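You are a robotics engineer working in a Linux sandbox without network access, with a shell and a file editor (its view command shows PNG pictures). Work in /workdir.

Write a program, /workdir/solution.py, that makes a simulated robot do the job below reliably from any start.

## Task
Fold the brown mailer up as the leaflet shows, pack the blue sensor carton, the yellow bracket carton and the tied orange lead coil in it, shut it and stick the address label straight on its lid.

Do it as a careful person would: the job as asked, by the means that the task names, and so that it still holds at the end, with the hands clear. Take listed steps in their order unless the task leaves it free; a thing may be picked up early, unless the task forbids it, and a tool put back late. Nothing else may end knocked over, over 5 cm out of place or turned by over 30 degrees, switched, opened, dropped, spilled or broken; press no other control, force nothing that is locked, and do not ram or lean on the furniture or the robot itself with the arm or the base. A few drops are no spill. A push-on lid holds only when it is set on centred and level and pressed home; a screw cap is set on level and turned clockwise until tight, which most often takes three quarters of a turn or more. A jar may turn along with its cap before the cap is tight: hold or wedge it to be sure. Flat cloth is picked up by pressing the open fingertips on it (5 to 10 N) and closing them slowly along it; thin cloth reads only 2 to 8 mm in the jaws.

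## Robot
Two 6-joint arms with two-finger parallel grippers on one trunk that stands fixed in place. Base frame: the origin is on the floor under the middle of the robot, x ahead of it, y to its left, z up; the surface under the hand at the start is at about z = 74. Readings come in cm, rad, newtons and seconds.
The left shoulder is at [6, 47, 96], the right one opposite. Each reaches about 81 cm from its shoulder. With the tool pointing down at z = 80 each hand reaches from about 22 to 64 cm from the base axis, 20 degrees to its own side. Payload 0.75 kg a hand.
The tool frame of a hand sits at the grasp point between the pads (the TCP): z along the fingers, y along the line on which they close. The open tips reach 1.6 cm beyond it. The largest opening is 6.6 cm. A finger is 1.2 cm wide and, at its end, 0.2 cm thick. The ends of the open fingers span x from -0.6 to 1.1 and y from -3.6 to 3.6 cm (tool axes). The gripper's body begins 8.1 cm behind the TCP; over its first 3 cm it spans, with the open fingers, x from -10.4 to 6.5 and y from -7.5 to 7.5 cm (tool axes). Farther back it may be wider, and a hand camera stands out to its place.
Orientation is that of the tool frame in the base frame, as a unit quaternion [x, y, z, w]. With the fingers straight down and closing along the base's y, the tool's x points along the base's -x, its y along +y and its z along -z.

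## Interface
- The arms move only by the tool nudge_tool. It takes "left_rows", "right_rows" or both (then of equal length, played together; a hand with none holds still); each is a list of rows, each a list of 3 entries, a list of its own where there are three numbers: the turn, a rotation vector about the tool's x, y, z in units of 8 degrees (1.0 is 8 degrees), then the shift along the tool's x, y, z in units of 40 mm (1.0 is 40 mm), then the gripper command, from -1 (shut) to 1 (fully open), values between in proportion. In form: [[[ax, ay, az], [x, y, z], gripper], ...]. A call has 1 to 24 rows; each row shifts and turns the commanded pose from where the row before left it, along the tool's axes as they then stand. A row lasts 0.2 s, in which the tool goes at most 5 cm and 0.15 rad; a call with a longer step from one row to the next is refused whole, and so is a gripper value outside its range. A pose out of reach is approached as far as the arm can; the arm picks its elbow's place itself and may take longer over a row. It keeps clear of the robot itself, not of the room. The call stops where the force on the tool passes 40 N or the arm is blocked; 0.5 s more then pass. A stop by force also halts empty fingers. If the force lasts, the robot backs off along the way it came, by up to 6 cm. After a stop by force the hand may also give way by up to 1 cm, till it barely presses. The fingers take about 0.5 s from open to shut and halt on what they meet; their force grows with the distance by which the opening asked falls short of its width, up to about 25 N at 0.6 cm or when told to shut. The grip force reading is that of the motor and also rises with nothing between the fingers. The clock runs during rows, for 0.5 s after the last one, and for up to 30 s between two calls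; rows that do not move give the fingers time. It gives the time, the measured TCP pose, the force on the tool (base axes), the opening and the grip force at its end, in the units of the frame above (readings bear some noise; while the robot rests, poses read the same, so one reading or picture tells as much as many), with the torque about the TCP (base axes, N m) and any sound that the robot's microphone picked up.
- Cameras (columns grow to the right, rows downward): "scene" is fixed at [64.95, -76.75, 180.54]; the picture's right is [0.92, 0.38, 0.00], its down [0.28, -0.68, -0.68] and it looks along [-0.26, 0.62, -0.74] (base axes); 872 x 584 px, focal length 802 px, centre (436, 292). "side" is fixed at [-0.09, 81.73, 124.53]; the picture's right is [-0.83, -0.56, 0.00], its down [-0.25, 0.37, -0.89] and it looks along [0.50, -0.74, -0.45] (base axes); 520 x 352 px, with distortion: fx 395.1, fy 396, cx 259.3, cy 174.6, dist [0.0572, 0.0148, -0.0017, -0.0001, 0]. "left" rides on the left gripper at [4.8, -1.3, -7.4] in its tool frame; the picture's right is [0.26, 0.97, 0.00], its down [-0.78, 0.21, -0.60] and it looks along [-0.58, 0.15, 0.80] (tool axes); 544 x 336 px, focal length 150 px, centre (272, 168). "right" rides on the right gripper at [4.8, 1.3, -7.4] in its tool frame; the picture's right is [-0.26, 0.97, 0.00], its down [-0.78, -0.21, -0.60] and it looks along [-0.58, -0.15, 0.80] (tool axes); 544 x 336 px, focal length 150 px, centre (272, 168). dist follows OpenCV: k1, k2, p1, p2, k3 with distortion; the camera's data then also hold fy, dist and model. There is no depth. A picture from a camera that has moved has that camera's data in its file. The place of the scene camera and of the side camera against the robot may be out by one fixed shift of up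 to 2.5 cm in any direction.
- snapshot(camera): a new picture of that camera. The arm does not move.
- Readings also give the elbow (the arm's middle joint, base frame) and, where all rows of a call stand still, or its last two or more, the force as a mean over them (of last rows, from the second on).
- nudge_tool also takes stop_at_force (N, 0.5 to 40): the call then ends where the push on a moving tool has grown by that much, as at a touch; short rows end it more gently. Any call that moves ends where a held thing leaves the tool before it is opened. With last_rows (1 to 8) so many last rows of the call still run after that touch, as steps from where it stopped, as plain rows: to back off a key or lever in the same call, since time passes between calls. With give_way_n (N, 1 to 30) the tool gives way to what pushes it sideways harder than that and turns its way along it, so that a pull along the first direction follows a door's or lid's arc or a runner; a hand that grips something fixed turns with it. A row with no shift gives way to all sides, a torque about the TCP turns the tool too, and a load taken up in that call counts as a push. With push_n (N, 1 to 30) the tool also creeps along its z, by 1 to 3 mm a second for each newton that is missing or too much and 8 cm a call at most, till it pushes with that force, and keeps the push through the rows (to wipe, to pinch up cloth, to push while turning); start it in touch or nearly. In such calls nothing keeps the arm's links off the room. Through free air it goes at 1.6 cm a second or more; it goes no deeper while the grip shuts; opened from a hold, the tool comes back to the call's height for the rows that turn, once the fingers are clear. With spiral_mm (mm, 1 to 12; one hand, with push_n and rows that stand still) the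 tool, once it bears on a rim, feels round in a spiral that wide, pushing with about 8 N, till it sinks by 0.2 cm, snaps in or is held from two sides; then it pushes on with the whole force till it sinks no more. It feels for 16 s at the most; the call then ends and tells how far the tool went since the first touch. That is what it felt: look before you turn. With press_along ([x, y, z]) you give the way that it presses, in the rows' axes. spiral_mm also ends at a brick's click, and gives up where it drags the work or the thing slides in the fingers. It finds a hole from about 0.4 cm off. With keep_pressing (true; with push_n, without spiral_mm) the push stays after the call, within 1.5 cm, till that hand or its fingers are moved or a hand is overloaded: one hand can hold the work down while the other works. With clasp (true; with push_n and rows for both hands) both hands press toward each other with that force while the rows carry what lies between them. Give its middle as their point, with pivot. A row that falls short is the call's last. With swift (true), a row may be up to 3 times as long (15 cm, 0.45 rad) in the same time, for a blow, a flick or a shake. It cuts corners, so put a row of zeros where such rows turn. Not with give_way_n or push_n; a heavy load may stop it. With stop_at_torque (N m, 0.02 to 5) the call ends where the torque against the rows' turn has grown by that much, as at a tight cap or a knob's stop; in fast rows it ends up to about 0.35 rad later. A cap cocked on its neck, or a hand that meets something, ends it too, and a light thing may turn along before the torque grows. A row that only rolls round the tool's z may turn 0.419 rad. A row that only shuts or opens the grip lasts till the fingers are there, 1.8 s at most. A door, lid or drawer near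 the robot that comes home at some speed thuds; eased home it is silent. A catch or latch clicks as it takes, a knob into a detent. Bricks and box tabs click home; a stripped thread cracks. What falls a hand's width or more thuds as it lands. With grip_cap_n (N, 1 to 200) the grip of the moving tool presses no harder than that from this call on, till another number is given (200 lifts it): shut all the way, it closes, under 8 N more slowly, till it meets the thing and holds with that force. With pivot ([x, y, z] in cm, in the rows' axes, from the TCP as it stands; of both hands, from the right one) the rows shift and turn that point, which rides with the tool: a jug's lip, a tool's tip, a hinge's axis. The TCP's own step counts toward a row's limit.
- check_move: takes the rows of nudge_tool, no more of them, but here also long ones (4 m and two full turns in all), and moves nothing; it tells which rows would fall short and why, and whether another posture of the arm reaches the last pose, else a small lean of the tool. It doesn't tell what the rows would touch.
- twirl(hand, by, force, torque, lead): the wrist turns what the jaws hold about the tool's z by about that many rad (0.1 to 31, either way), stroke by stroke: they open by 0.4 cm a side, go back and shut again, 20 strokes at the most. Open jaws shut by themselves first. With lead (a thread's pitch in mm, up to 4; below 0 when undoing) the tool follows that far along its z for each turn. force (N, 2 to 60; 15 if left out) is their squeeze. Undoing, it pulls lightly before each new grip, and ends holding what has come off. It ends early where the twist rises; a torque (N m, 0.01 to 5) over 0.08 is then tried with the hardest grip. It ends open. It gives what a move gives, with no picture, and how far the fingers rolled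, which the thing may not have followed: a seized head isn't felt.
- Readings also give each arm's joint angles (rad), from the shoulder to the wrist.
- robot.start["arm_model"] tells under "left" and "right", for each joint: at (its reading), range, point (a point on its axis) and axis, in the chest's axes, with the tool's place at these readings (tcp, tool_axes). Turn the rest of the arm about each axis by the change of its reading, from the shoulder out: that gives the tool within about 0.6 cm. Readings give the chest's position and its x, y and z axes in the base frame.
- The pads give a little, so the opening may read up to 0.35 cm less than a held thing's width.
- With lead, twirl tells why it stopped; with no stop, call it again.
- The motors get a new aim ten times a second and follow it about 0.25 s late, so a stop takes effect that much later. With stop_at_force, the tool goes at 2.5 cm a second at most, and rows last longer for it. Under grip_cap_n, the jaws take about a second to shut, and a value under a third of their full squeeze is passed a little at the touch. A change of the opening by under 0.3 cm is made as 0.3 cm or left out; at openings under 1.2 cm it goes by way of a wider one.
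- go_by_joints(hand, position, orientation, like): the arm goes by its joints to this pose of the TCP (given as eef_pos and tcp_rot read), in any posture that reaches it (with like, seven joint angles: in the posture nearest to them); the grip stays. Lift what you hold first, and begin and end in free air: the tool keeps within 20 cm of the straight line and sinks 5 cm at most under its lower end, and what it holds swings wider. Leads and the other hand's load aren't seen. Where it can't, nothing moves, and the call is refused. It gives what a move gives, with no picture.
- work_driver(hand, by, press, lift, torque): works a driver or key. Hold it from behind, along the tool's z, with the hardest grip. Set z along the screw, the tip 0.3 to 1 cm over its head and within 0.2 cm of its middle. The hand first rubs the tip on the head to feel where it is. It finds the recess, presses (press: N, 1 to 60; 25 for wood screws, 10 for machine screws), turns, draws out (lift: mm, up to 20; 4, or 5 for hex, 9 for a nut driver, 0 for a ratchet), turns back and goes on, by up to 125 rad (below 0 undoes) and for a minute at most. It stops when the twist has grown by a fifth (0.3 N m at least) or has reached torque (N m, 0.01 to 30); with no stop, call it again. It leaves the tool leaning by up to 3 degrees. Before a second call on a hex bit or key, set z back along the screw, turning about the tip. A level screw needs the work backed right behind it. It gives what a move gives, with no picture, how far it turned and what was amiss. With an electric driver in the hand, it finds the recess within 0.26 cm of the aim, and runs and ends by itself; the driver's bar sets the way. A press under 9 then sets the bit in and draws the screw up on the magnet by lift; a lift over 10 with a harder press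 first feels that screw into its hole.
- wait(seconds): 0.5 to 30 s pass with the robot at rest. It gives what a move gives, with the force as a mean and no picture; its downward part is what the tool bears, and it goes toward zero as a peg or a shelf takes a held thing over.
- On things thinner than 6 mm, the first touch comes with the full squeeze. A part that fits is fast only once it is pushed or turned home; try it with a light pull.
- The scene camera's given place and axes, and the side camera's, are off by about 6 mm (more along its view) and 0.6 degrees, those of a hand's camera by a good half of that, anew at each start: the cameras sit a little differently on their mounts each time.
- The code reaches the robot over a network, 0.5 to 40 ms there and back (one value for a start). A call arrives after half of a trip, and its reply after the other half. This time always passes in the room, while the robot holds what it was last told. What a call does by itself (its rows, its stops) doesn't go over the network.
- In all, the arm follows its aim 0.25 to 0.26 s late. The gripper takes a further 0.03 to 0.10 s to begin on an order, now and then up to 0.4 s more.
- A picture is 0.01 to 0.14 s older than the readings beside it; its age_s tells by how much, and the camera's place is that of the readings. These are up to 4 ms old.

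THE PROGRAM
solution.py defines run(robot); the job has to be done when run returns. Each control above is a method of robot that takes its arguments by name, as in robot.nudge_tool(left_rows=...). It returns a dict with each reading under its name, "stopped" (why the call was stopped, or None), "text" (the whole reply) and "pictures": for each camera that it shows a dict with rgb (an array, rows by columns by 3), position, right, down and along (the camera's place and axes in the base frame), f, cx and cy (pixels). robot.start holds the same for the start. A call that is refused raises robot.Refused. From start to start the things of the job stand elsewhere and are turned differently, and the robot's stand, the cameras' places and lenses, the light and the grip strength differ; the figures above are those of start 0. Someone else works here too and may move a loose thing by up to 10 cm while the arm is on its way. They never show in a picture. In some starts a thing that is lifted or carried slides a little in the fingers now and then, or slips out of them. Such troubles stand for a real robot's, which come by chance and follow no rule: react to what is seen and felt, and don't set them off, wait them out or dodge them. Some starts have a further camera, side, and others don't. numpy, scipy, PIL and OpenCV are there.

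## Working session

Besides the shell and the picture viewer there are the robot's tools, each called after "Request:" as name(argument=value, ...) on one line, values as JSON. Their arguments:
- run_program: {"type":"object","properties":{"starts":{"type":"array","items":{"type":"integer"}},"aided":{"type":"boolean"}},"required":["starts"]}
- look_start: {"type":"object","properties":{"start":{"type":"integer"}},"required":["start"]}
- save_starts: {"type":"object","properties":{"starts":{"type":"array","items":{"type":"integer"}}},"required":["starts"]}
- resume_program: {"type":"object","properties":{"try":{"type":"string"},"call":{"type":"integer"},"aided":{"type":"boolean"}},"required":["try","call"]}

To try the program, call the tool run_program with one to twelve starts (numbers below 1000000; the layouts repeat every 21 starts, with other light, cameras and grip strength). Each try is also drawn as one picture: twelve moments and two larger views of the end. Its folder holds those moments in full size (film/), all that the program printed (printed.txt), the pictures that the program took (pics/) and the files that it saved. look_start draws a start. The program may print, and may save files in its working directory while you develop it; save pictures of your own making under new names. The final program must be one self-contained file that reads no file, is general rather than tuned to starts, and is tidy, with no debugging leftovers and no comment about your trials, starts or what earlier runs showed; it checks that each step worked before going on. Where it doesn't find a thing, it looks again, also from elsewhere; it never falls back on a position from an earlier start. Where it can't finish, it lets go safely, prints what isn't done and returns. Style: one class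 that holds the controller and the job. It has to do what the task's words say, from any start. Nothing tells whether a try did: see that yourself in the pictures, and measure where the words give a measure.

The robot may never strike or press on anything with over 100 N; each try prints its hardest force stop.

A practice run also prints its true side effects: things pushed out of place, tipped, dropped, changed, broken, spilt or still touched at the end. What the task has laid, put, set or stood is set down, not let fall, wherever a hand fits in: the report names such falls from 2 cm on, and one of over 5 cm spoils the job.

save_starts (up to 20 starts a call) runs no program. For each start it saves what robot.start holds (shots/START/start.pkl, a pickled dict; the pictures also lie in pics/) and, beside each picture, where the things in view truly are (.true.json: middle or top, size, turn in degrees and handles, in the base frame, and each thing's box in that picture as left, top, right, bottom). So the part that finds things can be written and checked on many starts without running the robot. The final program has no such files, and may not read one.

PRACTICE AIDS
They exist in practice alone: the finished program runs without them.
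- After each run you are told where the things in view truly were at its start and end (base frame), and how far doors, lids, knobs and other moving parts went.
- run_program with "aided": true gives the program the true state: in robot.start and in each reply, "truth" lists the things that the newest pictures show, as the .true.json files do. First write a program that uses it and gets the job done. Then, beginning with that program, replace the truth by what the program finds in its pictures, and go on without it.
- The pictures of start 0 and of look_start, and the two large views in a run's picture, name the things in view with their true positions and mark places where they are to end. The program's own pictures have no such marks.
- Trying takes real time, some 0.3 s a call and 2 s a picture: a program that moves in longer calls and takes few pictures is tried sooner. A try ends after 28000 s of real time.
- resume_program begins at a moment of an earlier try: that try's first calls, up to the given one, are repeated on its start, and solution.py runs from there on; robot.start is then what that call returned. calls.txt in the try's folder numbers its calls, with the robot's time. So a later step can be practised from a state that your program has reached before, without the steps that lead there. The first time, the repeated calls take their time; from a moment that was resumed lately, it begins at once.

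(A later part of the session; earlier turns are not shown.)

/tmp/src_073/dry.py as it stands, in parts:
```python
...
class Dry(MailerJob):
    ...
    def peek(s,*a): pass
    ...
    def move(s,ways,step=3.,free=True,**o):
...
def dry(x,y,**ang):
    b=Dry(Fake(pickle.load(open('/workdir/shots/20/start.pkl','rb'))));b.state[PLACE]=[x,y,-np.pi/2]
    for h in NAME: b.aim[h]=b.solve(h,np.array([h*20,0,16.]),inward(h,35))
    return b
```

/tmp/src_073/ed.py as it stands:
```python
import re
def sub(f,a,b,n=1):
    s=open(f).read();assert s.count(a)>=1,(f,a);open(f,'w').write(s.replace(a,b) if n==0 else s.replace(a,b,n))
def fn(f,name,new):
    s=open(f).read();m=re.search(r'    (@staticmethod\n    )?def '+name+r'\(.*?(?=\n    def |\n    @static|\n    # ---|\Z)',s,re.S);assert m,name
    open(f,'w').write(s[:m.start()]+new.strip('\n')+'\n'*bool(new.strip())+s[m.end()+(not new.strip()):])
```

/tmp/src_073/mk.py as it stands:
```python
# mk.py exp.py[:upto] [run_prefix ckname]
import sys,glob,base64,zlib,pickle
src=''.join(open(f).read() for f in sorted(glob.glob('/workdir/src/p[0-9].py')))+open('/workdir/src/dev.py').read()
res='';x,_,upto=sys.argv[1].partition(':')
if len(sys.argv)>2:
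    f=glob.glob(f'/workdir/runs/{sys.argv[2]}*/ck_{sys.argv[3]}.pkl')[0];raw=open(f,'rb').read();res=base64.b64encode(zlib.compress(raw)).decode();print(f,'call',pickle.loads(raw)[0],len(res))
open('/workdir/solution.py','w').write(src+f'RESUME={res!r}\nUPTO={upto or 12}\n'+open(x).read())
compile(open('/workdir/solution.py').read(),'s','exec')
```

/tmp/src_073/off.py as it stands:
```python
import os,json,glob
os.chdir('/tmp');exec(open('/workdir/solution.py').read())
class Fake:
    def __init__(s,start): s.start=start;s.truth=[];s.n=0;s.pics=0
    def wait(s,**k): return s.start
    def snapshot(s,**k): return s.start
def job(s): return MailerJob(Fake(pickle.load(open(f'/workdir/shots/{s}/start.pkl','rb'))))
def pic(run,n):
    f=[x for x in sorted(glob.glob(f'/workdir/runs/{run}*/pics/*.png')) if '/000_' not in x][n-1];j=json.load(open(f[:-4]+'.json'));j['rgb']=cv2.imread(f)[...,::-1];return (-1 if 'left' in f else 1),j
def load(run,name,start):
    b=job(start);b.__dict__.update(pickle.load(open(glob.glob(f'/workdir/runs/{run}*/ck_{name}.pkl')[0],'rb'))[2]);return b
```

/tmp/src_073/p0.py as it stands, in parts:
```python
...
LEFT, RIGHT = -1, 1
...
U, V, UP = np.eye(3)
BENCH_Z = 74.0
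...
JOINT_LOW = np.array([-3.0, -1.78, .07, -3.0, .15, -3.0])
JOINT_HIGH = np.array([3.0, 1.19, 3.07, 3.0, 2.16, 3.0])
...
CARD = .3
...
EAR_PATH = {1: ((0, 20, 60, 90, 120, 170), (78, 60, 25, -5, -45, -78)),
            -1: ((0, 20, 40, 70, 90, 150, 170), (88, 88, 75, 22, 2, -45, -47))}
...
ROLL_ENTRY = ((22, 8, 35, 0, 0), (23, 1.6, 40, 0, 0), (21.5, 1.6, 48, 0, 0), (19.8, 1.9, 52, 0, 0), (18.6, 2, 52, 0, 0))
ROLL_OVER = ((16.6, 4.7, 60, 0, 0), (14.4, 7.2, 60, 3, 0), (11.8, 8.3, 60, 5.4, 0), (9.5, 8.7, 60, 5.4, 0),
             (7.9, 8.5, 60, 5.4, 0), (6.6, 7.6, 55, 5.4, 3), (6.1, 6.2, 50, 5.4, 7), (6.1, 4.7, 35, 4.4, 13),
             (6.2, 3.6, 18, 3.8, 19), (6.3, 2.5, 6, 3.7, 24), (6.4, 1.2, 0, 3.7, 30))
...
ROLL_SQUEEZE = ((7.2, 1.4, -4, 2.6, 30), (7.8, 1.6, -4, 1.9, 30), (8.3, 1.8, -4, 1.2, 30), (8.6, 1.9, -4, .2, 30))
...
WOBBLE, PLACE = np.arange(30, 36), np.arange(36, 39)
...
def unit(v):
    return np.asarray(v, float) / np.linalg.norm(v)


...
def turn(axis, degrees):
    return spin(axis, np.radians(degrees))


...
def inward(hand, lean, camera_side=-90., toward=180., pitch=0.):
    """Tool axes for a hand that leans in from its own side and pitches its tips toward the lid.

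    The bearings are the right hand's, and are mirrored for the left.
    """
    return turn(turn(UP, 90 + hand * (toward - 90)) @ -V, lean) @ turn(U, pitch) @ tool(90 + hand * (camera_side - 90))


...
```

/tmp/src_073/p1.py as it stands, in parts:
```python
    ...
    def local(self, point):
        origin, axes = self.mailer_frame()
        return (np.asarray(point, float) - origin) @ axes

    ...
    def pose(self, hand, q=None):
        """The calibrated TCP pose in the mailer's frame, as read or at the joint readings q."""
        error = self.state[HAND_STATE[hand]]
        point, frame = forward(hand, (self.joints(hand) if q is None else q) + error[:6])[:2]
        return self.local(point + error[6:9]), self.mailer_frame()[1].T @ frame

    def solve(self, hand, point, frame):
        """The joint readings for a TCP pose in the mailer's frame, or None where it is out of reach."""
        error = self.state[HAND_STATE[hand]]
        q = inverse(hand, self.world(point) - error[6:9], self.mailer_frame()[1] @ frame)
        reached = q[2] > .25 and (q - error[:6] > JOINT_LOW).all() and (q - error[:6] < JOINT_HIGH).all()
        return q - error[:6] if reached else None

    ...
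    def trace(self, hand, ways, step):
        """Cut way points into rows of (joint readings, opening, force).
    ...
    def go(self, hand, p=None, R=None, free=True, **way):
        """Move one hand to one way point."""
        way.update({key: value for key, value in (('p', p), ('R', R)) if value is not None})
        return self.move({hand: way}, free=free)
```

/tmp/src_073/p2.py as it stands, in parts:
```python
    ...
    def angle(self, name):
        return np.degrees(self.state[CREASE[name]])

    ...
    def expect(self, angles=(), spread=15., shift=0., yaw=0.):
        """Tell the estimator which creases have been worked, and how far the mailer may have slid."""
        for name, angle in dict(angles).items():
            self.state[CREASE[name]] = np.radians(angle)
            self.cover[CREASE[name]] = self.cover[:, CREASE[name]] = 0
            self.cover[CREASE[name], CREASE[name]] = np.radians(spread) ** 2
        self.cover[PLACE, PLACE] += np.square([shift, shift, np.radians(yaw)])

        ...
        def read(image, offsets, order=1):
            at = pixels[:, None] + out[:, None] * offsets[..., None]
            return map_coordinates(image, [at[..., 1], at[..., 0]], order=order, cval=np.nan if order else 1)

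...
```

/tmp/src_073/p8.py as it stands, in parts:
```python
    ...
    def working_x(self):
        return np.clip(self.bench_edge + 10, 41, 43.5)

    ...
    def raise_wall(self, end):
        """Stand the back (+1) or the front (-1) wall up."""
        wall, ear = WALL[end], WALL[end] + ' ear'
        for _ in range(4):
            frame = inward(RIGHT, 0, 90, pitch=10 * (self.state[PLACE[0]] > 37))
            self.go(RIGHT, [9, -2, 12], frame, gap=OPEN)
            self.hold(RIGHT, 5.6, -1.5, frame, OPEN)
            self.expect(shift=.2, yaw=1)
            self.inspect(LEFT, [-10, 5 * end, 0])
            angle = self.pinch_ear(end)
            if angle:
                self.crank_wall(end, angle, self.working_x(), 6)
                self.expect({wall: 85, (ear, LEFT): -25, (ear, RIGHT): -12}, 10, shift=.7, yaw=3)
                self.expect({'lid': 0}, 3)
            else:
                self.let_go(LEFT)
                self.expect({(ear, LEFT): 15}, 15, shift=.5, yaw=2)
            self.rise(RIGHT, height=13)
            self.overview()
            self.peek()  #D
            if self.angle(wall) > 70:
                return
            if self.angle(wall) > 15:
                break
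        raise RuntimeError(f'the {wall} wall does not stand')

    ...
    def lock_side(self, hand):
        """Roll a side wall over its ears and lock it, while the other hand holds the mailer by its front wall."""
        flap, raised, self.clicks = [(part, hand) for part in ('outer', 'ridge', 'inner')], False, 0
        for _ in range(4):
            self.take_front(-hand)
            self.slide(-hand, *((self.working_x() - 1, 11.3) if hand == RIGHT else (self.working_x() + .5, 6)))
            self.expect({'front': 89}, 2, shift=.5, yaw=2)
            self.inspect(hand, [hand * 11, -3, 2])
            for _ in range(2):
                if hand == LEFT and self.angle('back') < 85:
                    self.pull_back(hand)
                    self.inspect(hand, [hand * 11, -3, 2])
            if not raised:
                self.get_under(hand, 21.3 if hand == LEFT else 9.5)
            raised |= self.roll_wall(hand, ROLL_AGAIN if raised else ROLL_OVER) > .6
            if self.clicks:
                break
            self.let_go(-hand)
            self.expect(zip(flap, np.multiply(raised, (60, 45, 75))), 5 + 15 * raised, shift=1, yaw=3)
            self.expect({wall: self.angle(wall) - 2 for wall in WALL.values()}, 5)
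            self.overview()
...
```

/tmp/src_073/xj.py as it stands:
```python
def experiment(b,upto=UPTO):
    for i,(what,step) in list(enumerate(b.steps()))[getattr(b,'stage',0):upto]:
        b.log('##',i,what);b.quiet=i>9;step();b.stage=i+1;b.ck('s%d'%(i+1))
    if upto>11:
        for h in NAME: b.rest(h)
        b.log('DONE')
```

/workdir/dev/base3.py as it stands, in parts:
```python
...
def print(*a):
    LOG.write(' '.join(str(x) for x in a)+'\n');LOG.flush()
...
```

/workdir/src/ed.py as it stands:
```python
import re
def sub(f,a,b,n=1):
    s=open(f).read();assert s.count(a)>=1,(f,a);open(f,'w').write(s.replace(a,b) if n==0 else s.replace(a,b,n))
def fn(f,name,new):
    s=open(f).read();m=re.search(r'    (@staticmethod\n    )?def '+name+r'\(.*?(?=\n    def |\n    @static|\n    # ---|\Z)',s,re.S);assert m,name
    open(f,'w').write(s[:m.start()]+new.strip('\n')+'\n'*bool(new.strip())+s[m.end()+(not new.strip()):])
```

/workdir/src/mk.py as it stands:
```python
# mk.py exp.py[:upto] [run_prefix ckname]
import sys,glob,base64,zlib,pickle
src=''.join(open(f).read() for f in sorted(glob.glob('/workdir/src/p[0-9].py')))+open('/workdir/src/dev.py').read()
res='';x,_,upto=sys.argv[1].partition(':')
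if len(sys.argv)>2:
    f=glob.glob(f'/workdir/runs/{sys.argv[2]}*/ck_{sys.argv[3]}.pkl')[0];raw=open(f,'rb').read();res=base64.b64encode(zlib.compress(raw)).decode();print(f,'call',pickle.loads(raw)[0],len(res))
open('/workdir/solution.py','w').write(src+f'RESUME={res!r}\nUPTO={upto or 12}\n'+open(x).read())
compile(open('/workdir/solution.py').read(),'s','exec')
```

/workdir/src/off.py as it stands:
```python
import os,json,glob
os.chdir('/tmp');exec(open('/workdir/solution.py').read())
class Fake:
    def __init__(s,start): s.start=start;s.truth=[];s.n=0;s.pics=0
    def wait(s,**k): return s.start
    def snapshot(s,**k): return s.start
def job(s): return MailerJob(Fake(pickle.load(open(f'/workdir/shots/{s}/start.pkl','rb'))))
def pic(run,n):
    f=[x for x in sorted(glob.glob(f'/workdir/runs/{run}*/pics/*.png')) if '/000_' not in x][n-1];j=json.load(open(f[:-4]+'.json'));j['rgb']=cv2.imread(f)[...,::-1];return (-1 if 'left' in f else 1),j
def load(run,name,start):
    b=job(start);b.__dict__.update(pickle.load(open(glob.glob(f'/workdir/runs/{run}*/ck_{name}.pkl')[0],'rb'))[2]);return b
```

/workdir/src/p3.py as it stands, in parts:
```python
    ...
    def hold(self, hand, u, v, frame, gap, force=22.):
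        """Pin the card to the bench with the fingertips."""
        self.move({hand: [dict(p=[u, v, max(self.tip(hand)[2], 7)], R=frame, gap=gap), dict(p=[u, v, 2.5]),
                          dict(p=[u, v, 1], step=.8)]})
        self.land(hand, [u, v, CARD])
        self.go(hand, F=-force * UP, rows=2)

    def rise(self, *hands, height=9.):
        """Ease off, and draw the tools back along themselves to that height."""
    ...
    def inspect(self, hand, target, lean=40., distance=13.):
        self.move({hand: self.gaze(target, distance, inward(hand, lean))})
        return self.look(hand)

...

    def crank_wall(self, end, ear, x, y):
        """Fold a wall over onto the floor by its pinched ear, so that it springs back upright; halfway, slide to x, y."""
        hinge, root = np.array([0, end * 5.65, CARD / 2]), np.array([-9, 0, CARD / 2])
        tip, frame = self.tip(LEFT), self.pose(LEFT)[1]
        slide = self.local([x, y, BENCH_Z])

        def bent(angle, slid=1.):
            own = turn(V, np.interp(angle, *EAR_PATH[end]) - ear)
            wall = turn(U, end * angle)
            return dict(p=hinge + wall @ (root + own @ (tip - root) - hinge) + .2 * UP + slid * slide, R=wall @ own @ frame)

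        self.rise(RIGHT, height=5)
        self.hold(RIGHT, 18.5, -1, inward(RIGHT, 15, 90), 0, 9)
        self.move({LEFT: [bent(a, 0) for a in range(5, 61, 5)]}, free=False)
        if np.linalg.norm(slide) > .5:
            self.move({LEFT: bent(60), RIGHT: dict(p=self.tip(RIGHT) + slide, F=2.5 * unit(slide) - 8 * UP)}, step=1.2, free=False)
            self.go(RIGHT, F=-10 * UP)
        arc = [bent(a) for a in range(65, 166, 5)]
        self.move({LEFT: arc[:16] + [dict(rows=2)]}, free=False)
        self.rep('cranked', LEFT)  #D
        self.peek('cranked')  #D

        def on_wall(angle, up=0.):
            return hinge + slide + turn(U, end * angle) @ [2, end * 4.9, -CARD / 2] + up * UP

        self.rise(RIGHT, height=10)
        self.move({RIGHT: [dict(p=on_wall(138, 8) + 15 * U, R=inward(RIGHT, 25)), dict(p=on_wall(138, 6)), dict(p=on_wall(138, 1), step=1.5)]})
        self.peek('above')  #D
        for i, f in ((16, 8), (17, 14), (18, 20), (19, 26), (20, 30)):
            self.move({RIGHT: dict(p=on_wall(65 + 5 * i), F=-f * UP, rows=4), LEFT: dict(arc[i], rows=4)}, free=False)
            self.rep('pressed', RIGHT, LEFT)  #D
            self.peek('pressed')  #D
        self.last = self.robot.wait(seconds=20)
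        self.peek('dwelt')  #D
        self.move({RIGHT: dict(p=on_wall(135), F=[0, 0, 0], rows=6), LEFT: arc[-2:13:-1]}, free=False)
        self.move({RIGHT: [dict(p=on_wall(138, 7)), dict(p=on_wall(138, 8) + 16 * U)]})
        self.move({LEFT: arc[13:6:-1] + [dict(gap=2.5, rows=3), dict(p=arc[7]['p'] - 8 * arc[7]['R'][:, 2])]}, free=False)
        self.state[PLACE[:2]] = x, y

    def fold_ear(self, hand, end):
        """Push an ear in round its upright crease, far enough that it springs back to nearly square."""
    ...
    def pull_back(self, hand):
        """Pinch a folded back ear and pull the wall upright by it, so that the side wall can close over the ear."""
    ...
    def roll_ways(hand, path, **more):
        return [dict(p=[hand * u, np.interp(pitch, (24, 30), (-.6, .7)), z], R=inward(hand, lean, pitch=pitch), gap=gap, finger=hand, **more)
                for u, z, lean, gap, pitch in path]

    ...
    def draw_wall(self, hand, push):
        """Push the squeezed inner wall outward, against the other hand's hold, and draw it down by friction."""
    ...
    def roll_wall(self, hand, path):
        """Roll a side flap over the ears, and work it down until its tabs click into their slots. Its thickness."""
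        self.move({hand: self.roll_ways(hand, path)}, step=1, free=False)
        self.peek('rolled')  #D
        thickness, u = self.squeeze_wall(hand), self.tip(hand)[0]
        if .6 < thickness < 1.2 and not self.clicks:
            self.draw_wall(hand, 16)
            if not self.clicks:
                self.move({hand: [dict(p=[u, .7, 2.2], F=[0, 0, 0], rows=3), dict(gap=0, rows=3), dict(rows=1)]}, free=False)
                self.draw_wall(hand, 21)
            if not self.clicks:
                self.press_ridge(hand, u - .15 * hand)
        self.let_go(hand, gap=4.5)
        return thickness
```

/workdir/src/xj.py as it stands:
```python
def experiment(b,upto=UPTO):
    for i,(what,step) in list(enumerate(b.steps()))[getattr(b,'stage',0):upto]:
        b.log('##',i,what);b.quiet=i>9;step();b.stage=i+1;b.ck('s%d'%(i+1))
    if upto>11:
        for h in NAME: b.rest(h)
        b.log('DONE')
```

```bash
cd /workdir/src; python3 - <<'E'
from ed import *
fn('p3.py','crank_wall','''
    def crank_wall(self, end, ear, x, y):
        """Fold a wall over onto the floor by its pinched ear, so that it springs back upright; halfway, slide to x, y."""
        hinge, root = np.array([0, end * 5.65, CARD / 2]), np.array([-9, 0, CARD / 2])
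        tip, frame, holder = self.tip(LEFT), self.pose(LEFT)[1], inward(RIGHT, 15, 90)

        def bent(angle, back=0., **way):
            own, wall = turn(V, np.interp(angle, *EAR_PATH[end]) - ear), turn(U, end * angle)
            point = hinge + wall @ (root + own @ (tip - back * frame[:, 2] - root) - hinge) + .2 * UP
            return dict(way, p=point, R=wall @ own @ frame)

        def over(angle, up=0., out=0., **way):
            return dict(way, p=hinge + turn(U, angle) @ [2, 4.9, -CARD / 2] + up * UP + out * U)

        def crank(first, last):
            self.move({LEFT: [bent(a) for a in np.linspace(first, last, 1 + abs(last - first) // 5)[1:]] + [dict(rows=2)]}, free=False)

        self.rise(RIGHT, height=5)
        self.hold(RIGHT, 18.5, -1, holder, 0, 9)
        crank(0, 60)
        slide = self.local([x, y, BENCH_Z])
        if np.linalg.norm(slide) > .5:
            self.move({LEFT: dict(p=bent(60)['p'] + slide), RIGHT: dict(p=self.tip(RIGHT) + slide, F=2.5 * unit(slide) - 8 * UP)},
                      step=1.2, free=False)
            self.go(RIGHT, F=-10 * UP)
        self.state[PLACE[:2]] = x, y
        if end < 0:
            crank(60, 165)
            self.last = self.robot.wait(seconds=20)
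            self.peek('dwelt')  #D
            crank(165, 100)
        else:
            crank(60, 140)
            self.rise(RIGHT, height=10)
            self.move({RIGHT: [over(138, 8, 15, R=inward(RIGHT, 25)), over(138, 6), over(138, 1, step=1.5)]})
            self.move({RIGHT: [over(a, F=(135 - a) * UP, rows=3) for a in (145, 150, 155, 161)],
                       LEFT: [bent(a, rows=3) for a in (145, 150, 155, 161)]}, free=False)
            self.last = self.robot.wait(seconds=12)
            self.peek('dwelt')  #D
            self.move({RIGHT: over(135, F=[0, 0, 0], rows=6), LEFT: bent(138, rows=6)}, free=False)
            self.move({RIGHT: [over(138, 7), over(138, 8, 16)]})
            self.hold(RIGHT, 18.5, -1, holder, 0, 10)
            crank(138, 88)
        self.move({LEFT: [dict(gap=2.5, rows=3), bent(94 - 6 * end, 8)]}, free=False)
''')
sub('p3.py',"self.draw_wall(hand, 16)","self.draw_wall(hand, 11)")
sub('p3.py',"self.draw_wall(hand, 21)","self.draw_wall(hand, 13)")
sub('p8.py','''            for _ in range(2):
                if hand == LEFT and self.angle('back') < 85:
                    self.pull_back(hand)
                    self.inspect(hand, [hand * 11, -3, 2])
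''','')
sub('p8.py',"self.expect({wall: 85, (ear, LEFT)","self.expect({wall: 90, (ear, LEFT)")
E
cat t13.py; cat dry.py; python3 mk.py xj.py; python3 t13.py "[0,7,15,19]" 3-9
```

```text
exec(open('/workdir/src/dry.py').read())
def truth(s):
    T={}
    for f in glob.glob(f'/workdir/shots/{s}/pics/*.true.json'):
        d=json.load(open(f));T.update({t['name']:t for t in d['things']})
    return T
class Q(Dry):
    quick=True
    def snap(s,h): return s.v0[h>0]
    def absorb(s,v): return True
    def sight_fingertips(s,v): pass
    def told(s,*a): pass
    def lab(s,*a): pass
    def rep(s,*a,**k): pass
    def measure_bench(s,v): MailerJob.measure_bench(s,s.v0)
    def plan(s,v): return MailerJob.plan(s,s.v0)
    def see_goods(s,v,n): return s.G[n]
    def find_blank(s,v): m=s.T['brown mailer'];return [*m['centre'][:2],np.radians(m['yaw'])]
    def opening(s,h): return s.gap.get(h,6.6) or (.18,3.5,.9)[s.carry]
    carry=0
    def pick(s,n,a):
        s.carry=1;g=MailerJob.pick(s,n,a);s.grip=g;return g
    def set_down(s,n,spot,slide=0):
        own=s.mailer_frame()[1]@s.pose(LEFT)[1]@s.grip.T;s.G[n]=(s.world(spot)-own@GOODS[n][1][0],own);s.out.append(n[0]+str(s.G[n][0][:2].round().astype(int)));MailerJob.set_down(s,n,spot,slide);s.carry=0
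    def label_attitude(s,*a): r=MailerJob.label_attitude(s,*a);s.out.append(str(r));return r
    def drag(s,*a): s.out.append('drag');MailerJob.drag(s,*a)
    def pinch_ear(s,e): MailerJob.pinch_ear(s,e);return 78 if e>0 else 88
    def roll_wall(s,h,p): s.carry=2;MailerJob.roll_wall(s,h,p);s.clicks=2;s.carry=0;return .9
    def press_lid(s,h): MailerJob.press_lid(s,h);return True
    def see_label(s,v,near,axes,w):
        if abs(near[2]-LABEL_Z)<.01: t=s.T['address label'];return np.array(t['centre']),turn(UP,t['yaw']+90)
        return near,axes
    def move(s,ways,step=3.,free=True,**o):
        if not s.quick: return Dry.move(s,ways,step,free)
        T={h:s.trace(h,w if isinstance(w,list) else [w],step) for h,w in ways.items()}
        for h,t in T.items(): s.aim[h],s.gap[h],s.force[h]=t[-1]
        return True
a,z=map(int,sys.argv[2].split('-')) if len(sys.argv)>2 else (99,99)
for s in eval(sys.argv[1]):
    b=Q(Fake(pickle.load(open(f'/workdir/shots/{s}/start.pkl','rb'))));b.T=truth(s);b.out=[]
    b.v0=[b.prepare(h,dict(b.last['pictures'][NAME[h]])) for h in NAME]
    b.G={n:(np.array(t['centre']),turn(UP,t['yaw']-90)) for n in GOODS for k,t in b.T.items() if n in k}
    for i,(w,f) in enumerate(b.steps()):
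        b.quick=not a<=i<=z
        try: f()
        except RuntimeError as e: b.out.append('FAIL '+w+' '+' '.join(re.findall(r'line \d+, in (\w+)',traceback.format_exc())[1:])+str(e));break
    print(s,b.bench_edge,round(b.leaflet),*b.out)
exec(open('/workdir/src/off.py').read())
import sys
from scipy.spatial import cKDTree
def box(x,y,s): 
    g=[np.linspace(a,b,int((b-a)/.8)+2) for a,b in(x,y,s)];P=np.array(np.meshgrid(*g)).reshape(3,-1).T;P[:,2]=1.6-P[:,2];return P
def hull(h,g):
    H=dict(rail=box((-2.2,3),(-7.5,7.5),(8.8,11.3)),cam=box((3,6.3),(h*1.3-2,h*1.3+2),(8.5,12.5)),d405=np.vstack([box((-11.5,-6.5),(-2.3,2.3),(11.2,15.5)),box((-6.5,-2),(-1.5,1.5),(11.2,14))]),wrist=box((-3,3),(-3,3),(11.3,24)))
    H['finger']=np.vstack([box((-.3-.33*t,.85+.26*t),(g/2+.087*t,g/2+.2+.49*t),(s,s+.01))*[1,k,1] for k in(-1,1) for s in np.arange(0,8.8,.7) for t in[min(s,6.7)]])
    return H
class Dry(MailerJob):
    skip=()
    def log(s,*a):
        if str(a[0])=='unreachable': print(a[0],a[1],a[2].get('p'),a[3],np.degrees(a[4]).round())
    def peek(s,*a): pass
    def ck(s,n): pass
    def true_state(s): return dict(centre=[0,0],yaw=0,tilt=0),{}
    def look(s,*h): return len(h)
    def joints(s,h): return s.aim[h] if h in s.aim else MailerJob.joints(s,h)
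    def opening(s,h): return max(s.gap.get(h,6.6),.18)
    def land(s,h,p,finger=0): s.go(h,p,finger=finger)
    def cloud(s,h,q,g):
        p,R=s.pose(h,q);return {k:s.world(p+v@R.T) for k,v in hull(h,g).items()}
    def move(s,ways,step=3.,free=True,**o):
        T={h:s.trace(h,w if isinstance(w,list) else [w],step) for h,w in ways.items()};N=max(map(len,T.values()));worst={}
        pts={}
        for n,(F,sh) in s.panels(s.state).items():
            O=np.array(PANELS[n][3],'f4');G=np.mgrid[O[:,0].min():O[:,0].max()+.01:.4,O[:,1].min():O[:,1].max()+.01:.4].reshape(2,-1).T
            G=G[[cv2.pointPolygonTest(O,(float(a),float(b)),False)>=0 for a,b in G]] if n not in CACHE else CACHE[n];CACHE[n]=G;pts[n]=cKDTree(G@F[:,:2].T+sh)
        def w(k,d): worst[k]=min(worst.get(k,9),d)
        for i in range(N):
            C={h:s.cloud(h,*(T[h][((i+1)*len(T[h])-1)//N][:2] if h in T else (s.aim[h],s.gap[h]))) for h in NAME}
            for h in T:
                q=T[h][((i+1)*len(T[h])-1)//N][0];mg=np.minimum(q-JOINT_LOW,JOINT_HIGH-q);w((NAME[h][0],'limit%d'%(mg.argmin()+1)),mg.min()*5);other=cKDTree(np.vstack(list(C[-h].values())))
                for k,P in C[h].items():
                    w((NAME[h][0],k,'hand'),other.query(P,distance_upper_bound=3)[0].min()-.5)
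                    w((NAME[h][0],k,'plate'),np.maximum(P[:,0]-17.6,P[:,2]-83.3).min())
                    w((NAME[h][0],k,'block'),np.maximum(P[:,1]+25,P[:,2]-81.8).min())
                    if k!='finger': w((NAME[h][0],k,'table'),P[:,2].min()-74.3)
                    for n,t in pts.items():
                        if k!='finger' or (free and n not in('floor',) and t.data[:,2].max()>75): w((NAME[h][0],k,s.short(n)),t.query(P,distance_upper_bound=3)[0].min()-.4)
        for h,t in T.items(): s.aim[h],s.gap[h],s.force[h]=t[-1]
        bad={' '.join(k):round(float(d),1) for k,d in worst.items() if d<.6}
        f=sys._getframe(1);names=[]
        while f and len(names)<3 and f.f_code.co_name!='<module>': names.append(f'{f.f_code.co_name}:{f.f_lineno}');f=f.f_back
        if bad and not names[0].startswith(('go','land','rise')): print('<'.join(names),bad)
        return True
CACHE={}
def dry(x,y,**ang):
    b=Dry(Fake(pickle.load(open('/workdir/shots/20/start.pkl','rb'))));b.state[PLACE]=[x,y,-np.pi/2]
    for h in NAME: b.aim[h]=b.solve(h,np.array([h*20,0,16.]),inward(h,35))
    return b
move:34<crank:733<crank_wall:745 {'l cam wingL': -0.3, 'l wrist wingL': 0.5}
move:34<crank:733<crank_wall:748 {'l cam wingL': -0.3}
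move:34<fold_ear:775<fold_ears:1443 {'l rail lid': 0.0, 'l rail wingL': -0.0, 'l wrist wingL': 0.4}
move:34<fold_ear:779<fold_ears:1443 {'l rail wingL': 0.6}
move:34<fold_ear:775<fold_ears:1443 {'r rail lid': 0.6, 'r rail wingR': 0.5}
move:34<fold_ear:779<fold_ears:1443 {'r rail block': 0.3}
move:34<fold_ear:772<fold_ears:1443 {'r rail block': 0.4}
move:34<fold_ear:779<fold_ears:1443 {'r rail block': 0.3}
move:34<gaze_both:1331<overview:1374 {'r rail block': 0.5}
move:34<roll_wall:875<roll_wall:28 {'l limit5': 0.2}
move:34<rise:619<let_go:803 {'l finger front': 0.4}
move:34<get_under:835<lock_side:1468 {'r rail block': 0.3}
move:34<roll_wall:875<roll_wall:28 {'r d405 tuck': 0.5}
move:34<rise:619<let_go:803 {'r finger front': 0.4}
0 21.0 62 o[42 48] drag drag drag b[40  8] y[41  3] o[39 -2] (55, 0)
move:34<crank:733<crank_wall:745 {'l cam wingL': -0.3, 'l wrist wingL': 0.5}
move:34<crank:733<crank_wall:748 {'l cam wingL': -0.3}
move:34<fold_ear:775<fold_ears:1443 {'l rail lid': 0.0, 'l rail wingL': -0.0, 'l wrist wingL': 0.4}
move:34<fold_ear:779<fold_ears:1443 {'l rail wingL': 0.6}
move:34<fold_ear:775<fold_ears:1443 {'r rail lid': 0.6, 'r rail wingR': 0.5}
move:34<fold_ear:779<fold_ears:1443 {'r rail block': 0.3}
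move:34<fold_ear:772<fold_ears:1443 {'r rail block': 0.4}
move:34<fold_ear:779<fold_ears:1443 {'r rail block': 0.3}
move:34<gaze_both:1331<overview:1374 {'r rail block': 0.5}
move:34<roll_wall:875<roll_wall:28 {'l limit5': 0.2}
move:34<rise:619<let_go:803 {'l finger front': 0.4}
move:34<get_under:835<lock_side:1468 {'r rail block': 0.3}
move:34<roll_wall:875<roll_wall:28 {'r d405 tuck': 0.5}
move:34<rise:619<let_go:803 {'r finger front': 0.4}
7 22.5 68 b[45 48] y[34 48] o[47 58] drag b[40  8] y[41  3] o[39 -2] (55, 0)
move:34<crank:733<crank_wall:745 {'l cam wingL': -0.3, 'l wrist wingL': 0.5}
move:34<crank:733<crank_wall:748 {'l cam wingL': -0.3}
move:34<fold_ear:775<fold_ears:1443 {'l rail lid': 0.0, 'l rail wingL': -0.0, 'l wrist wingL': 0.4}
move:34<fold_ear:779<fold_ears:1443 {'l rail wingL': 0.6}
move:34<fold_ear:775<fold_ears:1443 {'r rail lid': 0.6, 'r rail wingR': 0.5}
move:34<fold_ear:779<fold_ears:1443 {'r rail block': 0.3}
move:34<fold_ear:772<fold_ears:1443 {'r rail block': 0.4}
move:34<fold_ear:779<fold_ears:1443 {'r rail block': 0.3}
move:34<gaze_both:1331<overview:1374 {'r rail block': 0.5}
move:34<roll_wall:875<roll_wall:28 {'l limit5': 0.2}
move:34<rise:619<let_go:803 {'l finger front': 0.4}
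move:34<get_under:835<lock_side:1468 {'r rail block': 0.3}
move:34<roll_wall:875<roll_wall:28 {'r d405 tuck': 0.5}
move:34<rise:619<let_go:803 {'r finger front': 0.4}
15 18.5 59 b[33 48] y[54 48] drag b[40  8] y[41  3] o[39 -2] (46, 0)
move:34<hold:607<raise_wall:1417 {'r limit2': 0.6}
move:34<go:358<land:20 {'r limit2': 0.5}
move:34<go:358<hold:610 {'r limit2': 0.5}
move:34<poke:656<pinch_ear:706 {'r limit2': 0.5}
move:34<poke:656<pinch_ear:706 {'r limit2': 0.5}
move:34<poke:658<pinch_ear:706 {'r limit2': 0.5}
move:34<pinch_ear:713<pinch_ear:27 {'l limit2': 0.6}
move:34<rise:619<crank_wall:735 {'r limit2': 0.5}
move:34<crank:733<crank_wall:745 {'l cam wingL': -0.3, 'l wrist wingL': 0.5}
move:34<crank:733<crank_wall:748 {'l cam wingL': -0.3}
move:34<fold_ear:775<fold_ears:1443 {'l rail lid': 0.0, 'l rail wingL': -0.0, 'l wrist wingL': 0.4}
move:34<fold_ear:779<fold_ears:1443 {'l rail wingL': 0.6}
move:34<fold_ear:775<fold_ears:1443 {'r rail lid': 0.6, 'r rail wingR': 0.5}
move:34<fold_ear:779<fold_ears:1443 {'r rail block': 0.3}
move:34<fold_ear:772<fold_ears:1443 {'r rail block': 0.4}
move:34<fold_ear:779<fold_ears:1443 {'r rail block': 0.3}
move:34<gaze_both:1331<overview:1374 {'r rail block': 0.5}
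move:34<roll_wall:875<roll_wall:28 {'l limit5': 0.2}
move:34<rise:619<let_go:803 {'l finger front': 0.4}
move:34<get_under:835<lock_side:1468 {'r rail block': 0.3}
move:34<roll_wall:875<roll_wall:28 {'r d405 tuck': 0.5}
move:34<rise:619<let_go:803 {'r finger front': 0.4}
19 28.0 73 b[40 48] y[43 58] o[34 55] drag drag drag b[40  8] y[41  3] o[39 -2] (55, 0)
```

```bash
cd /workdir/src; cat > /tmp/t17.py <<'E'
exec(open('/workdir/src/dry.py').read())
JOINT_LOW[4]=0
for hand,ys in((LEFT,(0,2,4,6,8)),(RIGHT,(7,9,11.3,13))):
  for y in ys:
    o=[]
    for x in (39,41,43,45):
        b=dry(x,y)
        try:
            b.aim[hand]=b.solve(hand,np.array([hand*22,0,12.]),inward(hand,35))
            rows=b.trace(hand,b.roll_ways(hand,ROLL_ENTRY+ROLL_OVER+ROLL_SQUEEZE),1);Q=np.array([r[0] for r in rows])
            b.aim[-hand]=b.solve(-hand,np.array([-hand*8,-5.6,12.]),inward(-hand,15,180))
            H=np.array([r[0] for r in b.trace(-hand,[dict(p=[-hand*5,-5.65,3.2])],1)])
            m=lambda Q:np.minimum(Q-JOINT_LOW,JOINT_HIGH-Q).min(0)
            o.append('%d: q5 %.2f q3 %.2f m%.2f | hold q3 %.2f m%.2f'%(x,Q[:,4].min(),Q[:,2].min(),np.delete(m(Q),4).min(),H[:,2].min(),m(H).min()))
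        except Exception as e: o.append('%d: fail'%x)
    print(hand,y,' ;; '.join(o))
E
python3 /tmp/t17.py 2>&1 | grep -v unreach
```

```text
-1 0 39: q5 0.18 q3 1.61 m0.48 | hold q3 1.63 m0.57 ;; 41: q5 0.22 q3 1.56 m0.45 | hold q3 1.57 m0.54 ;; 43: q5 0.26 q3 1.50 m0.42 | hold q3 1.50 m0.50 ;; 45: q5 0.30 q3 1.44 m0.39 | hold q3 1.43 m0.47
-1 2 39: q5 0.18 q3 1.70 m0.52 | hold q3 1.55 m0.53 ;; 41: q5 0.22 q3 1.65 m0.49 | hold q3 1.49 m0.50 ;; 43: q5 0.26 q3 1.59 m0.46 | hold q3 1.42 m0.46 ;; 45: q5 0.30 q3 1.53 m0.43 | hold q3 1.34 m0.42
-1 4 39: q5 0.16 q3 1.78 m0.55 | hold q3 1.46 m0.48 ;; 41: q5 0.20 q3 1.73 m0.53 | hold q3 1.40 m0.45 ;; 43: q5 0.24 q3 1.67 m0.50 | hold q3 1.32 m0.41 ;; 45: q5 0.28 q3 1.61 m0.47 | hold q3 1.25 m0.37
-1 6 39: q5 0.15 q3 1.86 m0.58 | hold q3 1.37 m0.43 ;; 41: q5 0.19 q3 1.80 m0.56 | hold q3 1.30 m0.40 ;; 43: q5 0.22 q3 1.75 m0.53 | hold q3 1.22 m0.36 ;; 45: q5 0.27 q3 1.69 m0.50 | hold q3 1.14 m0.32
-1 8 39: q5 0.14 q3 1.93 m0.58 | hold q3 1.26 m0.38 ;; 41: q5 0.18 q3 1.88 m0.56 | hold q3 1.19 m0.34 ;; 43: q5 0.22 q3 1.82 m0.53 | hold q3 1.11 m0.30 ;; 45: q5 0.26 q3 1.76 m0.50 | hold q3 1.01 m0.26
1 7 39: q5 0.23 q3 1.26 m0.31 | hold q3 1.89 m0.60 ;; 41: q5 0.27 q3 1.20 m0.28 | hold q3 1.82 m0.63 ;; 43: q5 0.31 q3 1.14 m0.25 | hold q3 1.76 m0.63 ;; 45: q5 0.35 q3 1.06 m0.21 | hold q3 1.69 m0.60
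1 9 39: q5 0.24 q3 1.14 m0.25 | hold q3 1.95 m0.57 ;; 41: q5 0.28 q3 1.07 m0.22 | hold q3 1.89 m0.61 ;; 43: q5 0.32 q3 1.00 m0.18 | hold q3 1.82 m0.65 ;; 45: q5 0.37 q3 0.91 m0.14 | hold q3 1.75 m0.63
1 11.3 39: q5 0.27 q3 0.98 m0.17 | hold q3 2.02 m0.55 ;; 41: q5 0.31 q3 0.90 m0.13 | hold q3 1.95 m0.59 ;; 43: q5 0.35 q3 0.81 m0.08 | hold q3 1.89 m0.63 ;; 45: q5 0.40 q3 0.69 m0.03 | hold q3 1.81 m0.66
1 13 39: q5 0.28 q3 0.83 m0.09 | hold q3 2.06 m0.54 ;; 41: q5 0.32 q3 0.73 m0.05 | hold q3 2.00 m0.58 ;; 43: fail ;; 45: fail
```

```bash
cd /workdir/src; python3 - <<'E'
from ed import *
sub('p8.py',"*((self.working_x() - 1, 11.3) if hand == RIGHT else (self.working_x() + .5, 6)))","*((39.5, 11.3) if hand == RIGHT else (44, 4)))")
sub('p8.py',"for _ in range(4):\n            self.take_front","for _ in range(1):\n            self.take_front")
E
python3 mk.py xj.py:9 072_start0 s3
```

```text
/workdir/runs/072_start0/ck_s3.pkl call 98 28584
```

Request:
resume_program(try="072_start0", call=98, aided=true)

```text
start 0: the program ran to its end; ended at 515 s after 192 calls; force stops 0; side effects: none; picture: runs/075_start0/film.png
truly, at the start (base frame, cm): brown mailer middle [39.3, -3.3, 74.1], turned 66.0 degrees; blue sensor carton middle [28.4, 40.9, 74.9], turned 141.0 degrees; brown mailer inside top [38.9, -3.1, 74.3], turned 66.0 degrees; yellow bracket carton middle [53.1, 37.7, 74.9], turned 143.0 degrees; tied orange lead coil middle [55.0, 24.0, 74.8], turned -75.0 degrees; address label middle [43.2, -31.8, 81.5], turned -99.0 degrees; brown mailer left back ear middle [26.9, -10.3, 74.1], turned to 0.0 degrees (shut 90.0, open 0.0); brown mailer back wall middle [31.5, 0.2, 74.1], turned to -0.0 degrees (shut 90.0, open 0.0);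 brown mailer left lid wing middle [19.5, -5.8, 74.1], turned to 0.0 degrees (shut 90.0, open 0.0); brown mailer left outer wall middle [34.3, -14.5, 74.1], turned to -0.0 degrees (shut 90.0, open 0.0); brown mailer left wall top middle [33.0, -17.4, 74.1], turned to 0.0 degrees (shut 90.0, open 0.0); brown mailer lid middle [23.8, 3.6, 74.1], turned to -0.0 degrees (shut 90.0, open 0.0); brown mailer left inner wall middle [31.7, -20.3, 74.1], turned to 0.0 degrees (shut 90.0, open 0.0); brown mailer left front ear middle [42.3, -17.2, 74.1], turned to -0.0 degrees (shut 90.0, open 0.0); brown mailer tuck flap middle [16.5, 6.9, 74.1], turned to -0.0 degrees (shut 90.0, open 0.0); brown mailer front wall middle [47.1, -6.7, 74.1], turned to 0.0 degrees (shut 90.0, open 0.0)
truly, at the end (base frame, cm): brown mailer middle [40.1, 3.1, 74.1], turned -89.0 degrees; blue sensor carton middle [28.4, 40.9, 74.9], turned 141.0 degrees; brown mailer inside top [40.5, 3.1, 74.3], turned -89.0 degrees; yellow bracket carton middle [53.1, 37.7, 74.9], turned 143.0 degrees; tied orange lead coil middle [55.2, 48.2, 74.8], turned 50.0 degrees; address label middle [43.2, -31.8, 81.5], turned -99.0 degrees; brown mailer left lid wing middle [45.8, 13.5, 85.5], turned to 0.1 degrees (shut 90.0, open 0.0); brown mailer right lid wing middle [46.0, -7.1, 85.5], turned to 0.2 degrees (shut 90.0, open 0.0); brown mailer left wall top middle [40.0, 12.1, 80.0], turned to 80.5 degrees (shut 90.0, open 0.0); brown mailer right wall top middle [40.2, -5.9, 80.0], turned to 80.1 degrees (shut 90.0, open 0.0); brown mailer left outer wall middle [40.0, 12.5, 77.1], turned to 89.6 degrees (shut 90.0, open 0.0); brown mailer left inner wall middle [40.0, 11.8, 77.2], turned to 98.7 degrees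 (shut 90.0, open 0.0); brown mailer left front ear middle [36.9, 12.1, 76.9], turned to 89.5 degrees (shut 90.0, open 0.0); brown mailer right outer wall middle [40.2, -6.2, 77.1], turned to 89.6 degrees (shut 90.0, open 0.0); brown mailer left back ear middle [43.2, 12.2, 76.9], turned to 89.5 degrees (shut 90.0, open 0.0); brown mailer right inner wall middle [40.2, -5.5, 77.2], turned to 99.1 degrees (shut 90.0, open 0.0)
truly, parts that move: brown mailer left back ear turns from 90 (shut) to 0 (open) degrees: 0 at the start, -72.9 to 146.3 on the way, 89.5 at the end; brown mailer back wall turns from 90 (shut) to 0 (open) degrees: -0 at the start, -0 to 161 on the way, 89.3 at the end; brown mailer left lid wing turns from 90 (shut) to 0 (open) degrees: 0 at the start, 0 to 0.2 on the way, 0.1 at the end; brown mailer left outer wall turns from 90 (shut) to 0 (open) degrees: -0 at the start, -0 to 90.4 on the way, 89.6 at the end; brown mailer left wall top turns from 90 (shut) to 0 (open) degrees: 0 at the start, -0.5 to 99.3 on the way, 80.5 at the end; brown mailer lid turns from 90 (shut) to 0 (open) degrees: -0 at the start, -0.1 to -0 on the way, -0.1 at the end; brown mailer left inner wall turns from 90 (shut) to 0 (open) degrees: 0 at the start, 0 to 110.3 on the way, 98.7 at the end; brown mailer left front ear turns from 90 (shut) to 0 (open) degrees: -0 at the start, -39.5 to 154.1 on the way, 89.5 at the end
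```

```bash
cd /workdir; ./L 170 075 "## 3" | head -90
```

```text
/workdir/runs/075_start0
## 3 raise the back wall
 look pic28 l ok 169 0.25 [ 32.2 9.2 -89.1] err [-0.3 -0.2 -0.1] 
 113 t=159 seated l tip [-14. 7.9 -0. ] err [ 0.1 -0. -0. ] F [-13. -1. 9.] gap 3.67 3.6
 117 t=169 pinch l tip [-9.4 8.1 3. ] err [0.4 0.2 0.2] F [ 6. 4. -0.] gap 0.2 24.3
 #118 pic29 pinched TRUE [32.5, 9.3] -89.0 bearL=76
 #134 pic30 dwelt TRUE [40.6, 6.7] -91.0 back=161 bearL=-73 bearR=-74
 look pic32 l ok 190 0.25 [ 40.7 6.3 -89.4] err [-0.4 -0.2 -0.4] back=88 bearL=-23(-18) bearR=-20(-42)
 look pic32 r ok 191 0.25 [ 40.7 6.3 -89.4] err [-0.4 -0.2 -0.4] back=89 bearL=-23(-18) bearR=-21(-42)
 #149 pic33 TRUE [41.1, 6.5] -89.0 bearL=-18 bearR=-42
== ck s4 149 t=244
## 4 raise the front wall
 look pic34 l ok 183 0.25 [ 40.8 6.4 -89.1] err [-0.4 -0.2 -0.1] back=89(88) bearL=-22 bearR=-22(-42)
 164 t=266 seated l tip [-14. -7.8 -0.1] err [ 0.1 -0. 0. ] F [-13. -0. 10.] gap 3.67 3.3
 169 t=278 pinch l tip [-9. -7.4 2.9] err [0.3 0.5 0.1] F [7. 4. 0.] gap 0.2 25.1
 #170 pic35 pinched TRUE [41.1, 6.6] -89.0 back=88 fearL=86 bearR=-42
 #180 pic36 dwelt TRUE [41.8, 6.5] -90.0 tilt 1 fearL=-40 bearL=-18 fearR=-28 bearR=-42 outerR=-4 innerR=2
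 look pic38 l ok 292 0.50 [ 41. 6.4 -89.7] err [-0.4 -0.1 0.3] front=89 back=88 bearL=-22(-18) fearR=-10(-14) bearR=-22
 look pic38 r ok 273 0.50 [ 41. 6.3 -89.5] err [-0.4 -0.2 0.5] front=89 back=88 bearL=-22(-18) fearR=-13(-14) bearR=-22
 #188 pic39 TRUE [41.4, 6.5] -90.0 fearL=-2 bearL=-18 fearR=-14
== ck s5 188 t=330
## 5 fold the left ears in
 197 t=352 ear l tip [-5.4 3.2 1.8] err [ 0. -0.1 -0.3] F [-2. -2. 2.] gap 0.0 19.6
 #198 pic40 ear TRUE [41.5, 6.7] -90.0 back=88 fearL=-2 bearL=146 fearR=-14
 #200 pic41 after TRUE [41.5, 6.7] -90.0 fearL=-2 bearL=84 fearR=-14
 204 t=368 ear l tip [-5.6 -3. 1.9] err [-0.2 0.3 -0.2] F [0. 1. 1.] gap 0.0 19.4
 #205 pic42 ear TRUE [41.5, 6.7] -90.0 front=80 fearL=154 bearL=84 fearR=-14 bearR=-42
 #207 pic43 after TRUE [41.5, 6.7] -90.0 fearL=89 bearL=84 fearR=-14 bearR=-42
 look pic45 l ok 289 0.25 [ 41.2 6.4 -89.8] err [-0.3 -0.2 0.2] front=80 back=88 fearL=87(89) bearL=84(84) fearR=-12(-14) bearR=-22
 look pic45 r ok 177 0.25 [ 41.2 6.4 -89.9] err [-0.3 -0.2 0.1] front=80 back=89 fearL=84(89) bearL=83(84) fearR=-13(-14) bearR=-22
== ck s6 211 t=376
## 6 fold the right ears in
 219 t=397 ear r tip [4.7 2.9 2.4] err [-0.7 -0.4 0.3] F [ 2. -3. 2.] gap 0.0 17.8
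 #220 pic46 ear TRUE [41.6, 6.6] -90.0 back=86 fearL=89 bearL=84 bearR=147
 #222 pic47 after TRUE [41.6, 6.6] -90.0 fearL=89 bearL=84 bearR=85
 226 t=413 ear r tip [ 5.1 -3.6 2.9] err [-0.3 0. 0.4] F [ 3. -1. 2.] gap 0.0 17.8
 #227 pic48 ear TRUE [41.6, 6.6] -90.0 front=76 fearL=89 bearL=84 fearR=158 bearR=85
 #229 pic49 after TRUE [41.6, 6.6] -90.0 fearL=89 bearL=84 fearR=92 bearR=85
 look pic51 l ok 222 0.50 [ 41.3 6.3 -89.7] err [-0.3 -0.3 0.3] front=75 back=87 fearL=85(89) bearL=84(84) fearR=81(92) bearR=80
 look pic51 r ok 230 0.50 [ 41.3 6.4 -89.7] err [-0.3 -0.2 0.3] front=75 back=87 fearL=85(89) bearL=83(84) fearR=83(92) bearR=81
== ck s7 233 t=421
## 7 lock the left wall
 236 t=429 front pinch r tip [ 5.1 -6.4 3.3] err [ 0.1 -0. 0. ] F [-2. 0. 12.] gap 0.23 25.2
 look pic52 l ok 206 0.25 [ 43.3 3.8 -89.7] err [-0.1 -0.1 0.3] front=89(90) back=87(86) fearL=86 bearL=84 fearR=83(92) bearR=81(85)
 #244 pic53 under TRUE [43.4, 3.8] -89.0 tilt 10 front=82 back=86 bearL=84 fearR=92 bearR=85 outerR=4
 #248 pic54 rolled TRUE [43.6, 3.5] -91.0 front=89 back=86 fearL=90 bearL=90 outerL=90 ridgeL=99 innerL=60 fearR=92 bearR=85
 249 t=450 squeezed l tip [-8.5 0.5 1.7] err [ 0.2 -0.2 -0.2] F [-3. -1. 0.] gap 0.86 20.9
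 #250 pic55 TRUE [43.6, 3.6] -90.0 front=89 fearL=90 bearL=90 outerL=90 ridgeL=70 innerL=110 fearR=92 bearR=85
 251 t=452 drawn l tip [-9.2 0.6 1.2] err [-0.4 0.1 0.3] F [13. -7. 9.] gap 1.79 7.0
 #252 pic56 TRUE [43.5, 3.8] -89.0 front=88 fearL=90 bearL=90 outerL=90 ridgeL=80 innerL=100 fearR=91 bearR=85
 SOUND 253 ['click, click']
 look pic58 l ok 287 0.50 [ 43.1 3.9 -89.6] err [-0.4 0.1 -0.6] front=89 back=87 fearL=90 bearL=90 outerL=90(90) ridgeL=80(80) innerL=99(99) fearR=82(91) bearR=82(85)
 look pic58 r ok 285 0.50 [ 43.3 3.8 -89. ] err [-0.2 -0. -0. ] front=89 back=88 fearL=90 bearL=90 outerL=90(90) ridgeL=80(80) innerL=99(99) fearR=83(91) bearR=82(85)
== ck s8 260 t=464
## 8 lock the right wall
 263 t=472 front pinch l tip [-5.1 -5.6 2.9] err [-0.1 -0.1 -0.1] F [ 0. 1. 13.] gap 0.2 24.8
 look pic59 r ok 271 0.50 [ 39.4 11.3 -90.2] err [-0.4 -0. -0.2] front=90(90) back=88(88) fearL=90(90) bearL=90(90) outerL=90(90) ridgeL=80(80) innerL=99(99) fearR=84 bea
 #271 pic60 under TRUE [39.8, 11.5] -90.0 tilt 9 front=90 back=88 fearL=90 bearL=90 outerL=90 ridgeL=80 innerL=99
 #275 pic61 rolled TRUE [39.9, 11.8] -89.0 front=90 fearL=90 outerL=90 ridgeL=80 innerL=99 fearR=90 bearR=89 outerR=89 ridgeR=98 innerR=50
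 276 t=493 squeezed r tip [8.5 0.7 2.1] err [-0.2 -0. 0.1] F [ 9. -5. 3.] gap 0.86 20.7
 #277 pic62 TRUE [40.0, 11.8] -88.0 front=90 fearL=90 outerL=90 ridgeL=80 innerL=99 fearR=90 bearR=90 outerR=90 ridgeR=69 innerR=111
 278 t=496 drawn r tip [9.1 0.9 1.6] err [0.3 0.2 0.7] F [-11. -5. 7.] gap 1.68 5.0
 #279 pic63 TRUE [39.9, 11.6] -89.0 front=90 fearL=90 outerL=90 ridgeL=80 innerL=99 fearR=90 bearR=90 outerR=90 ridgeR=80 innerR=100
 SOUND 280 ['click, click']
 look pic65 l ok 310 0.50 [ 39.8 2.8 -89.3] err [-0.3 -0.3 -0.3] front=90 back=89 fearL=90(90) bearL=90(90) outerL=89(90) ridgeL=80(80) innerL=99(99) fearR=90 bearR=90 ou
 look pic65 r ok 382 0.50 [ 39.8 2.9 -89.4] err [-0.3 -0.2 -0.4] front=90 back=90 fearL=90(90) bearL=90(90) outerL=89(90) ridgeL=80(80) innerL=99(99) fearR=90 bearR=90 ou
== ck s9 290 t=514
end t=514 calls 290
```

```bash
cd /workdir/src; python3 mk.py xj.py
```

```text
(no output)
```

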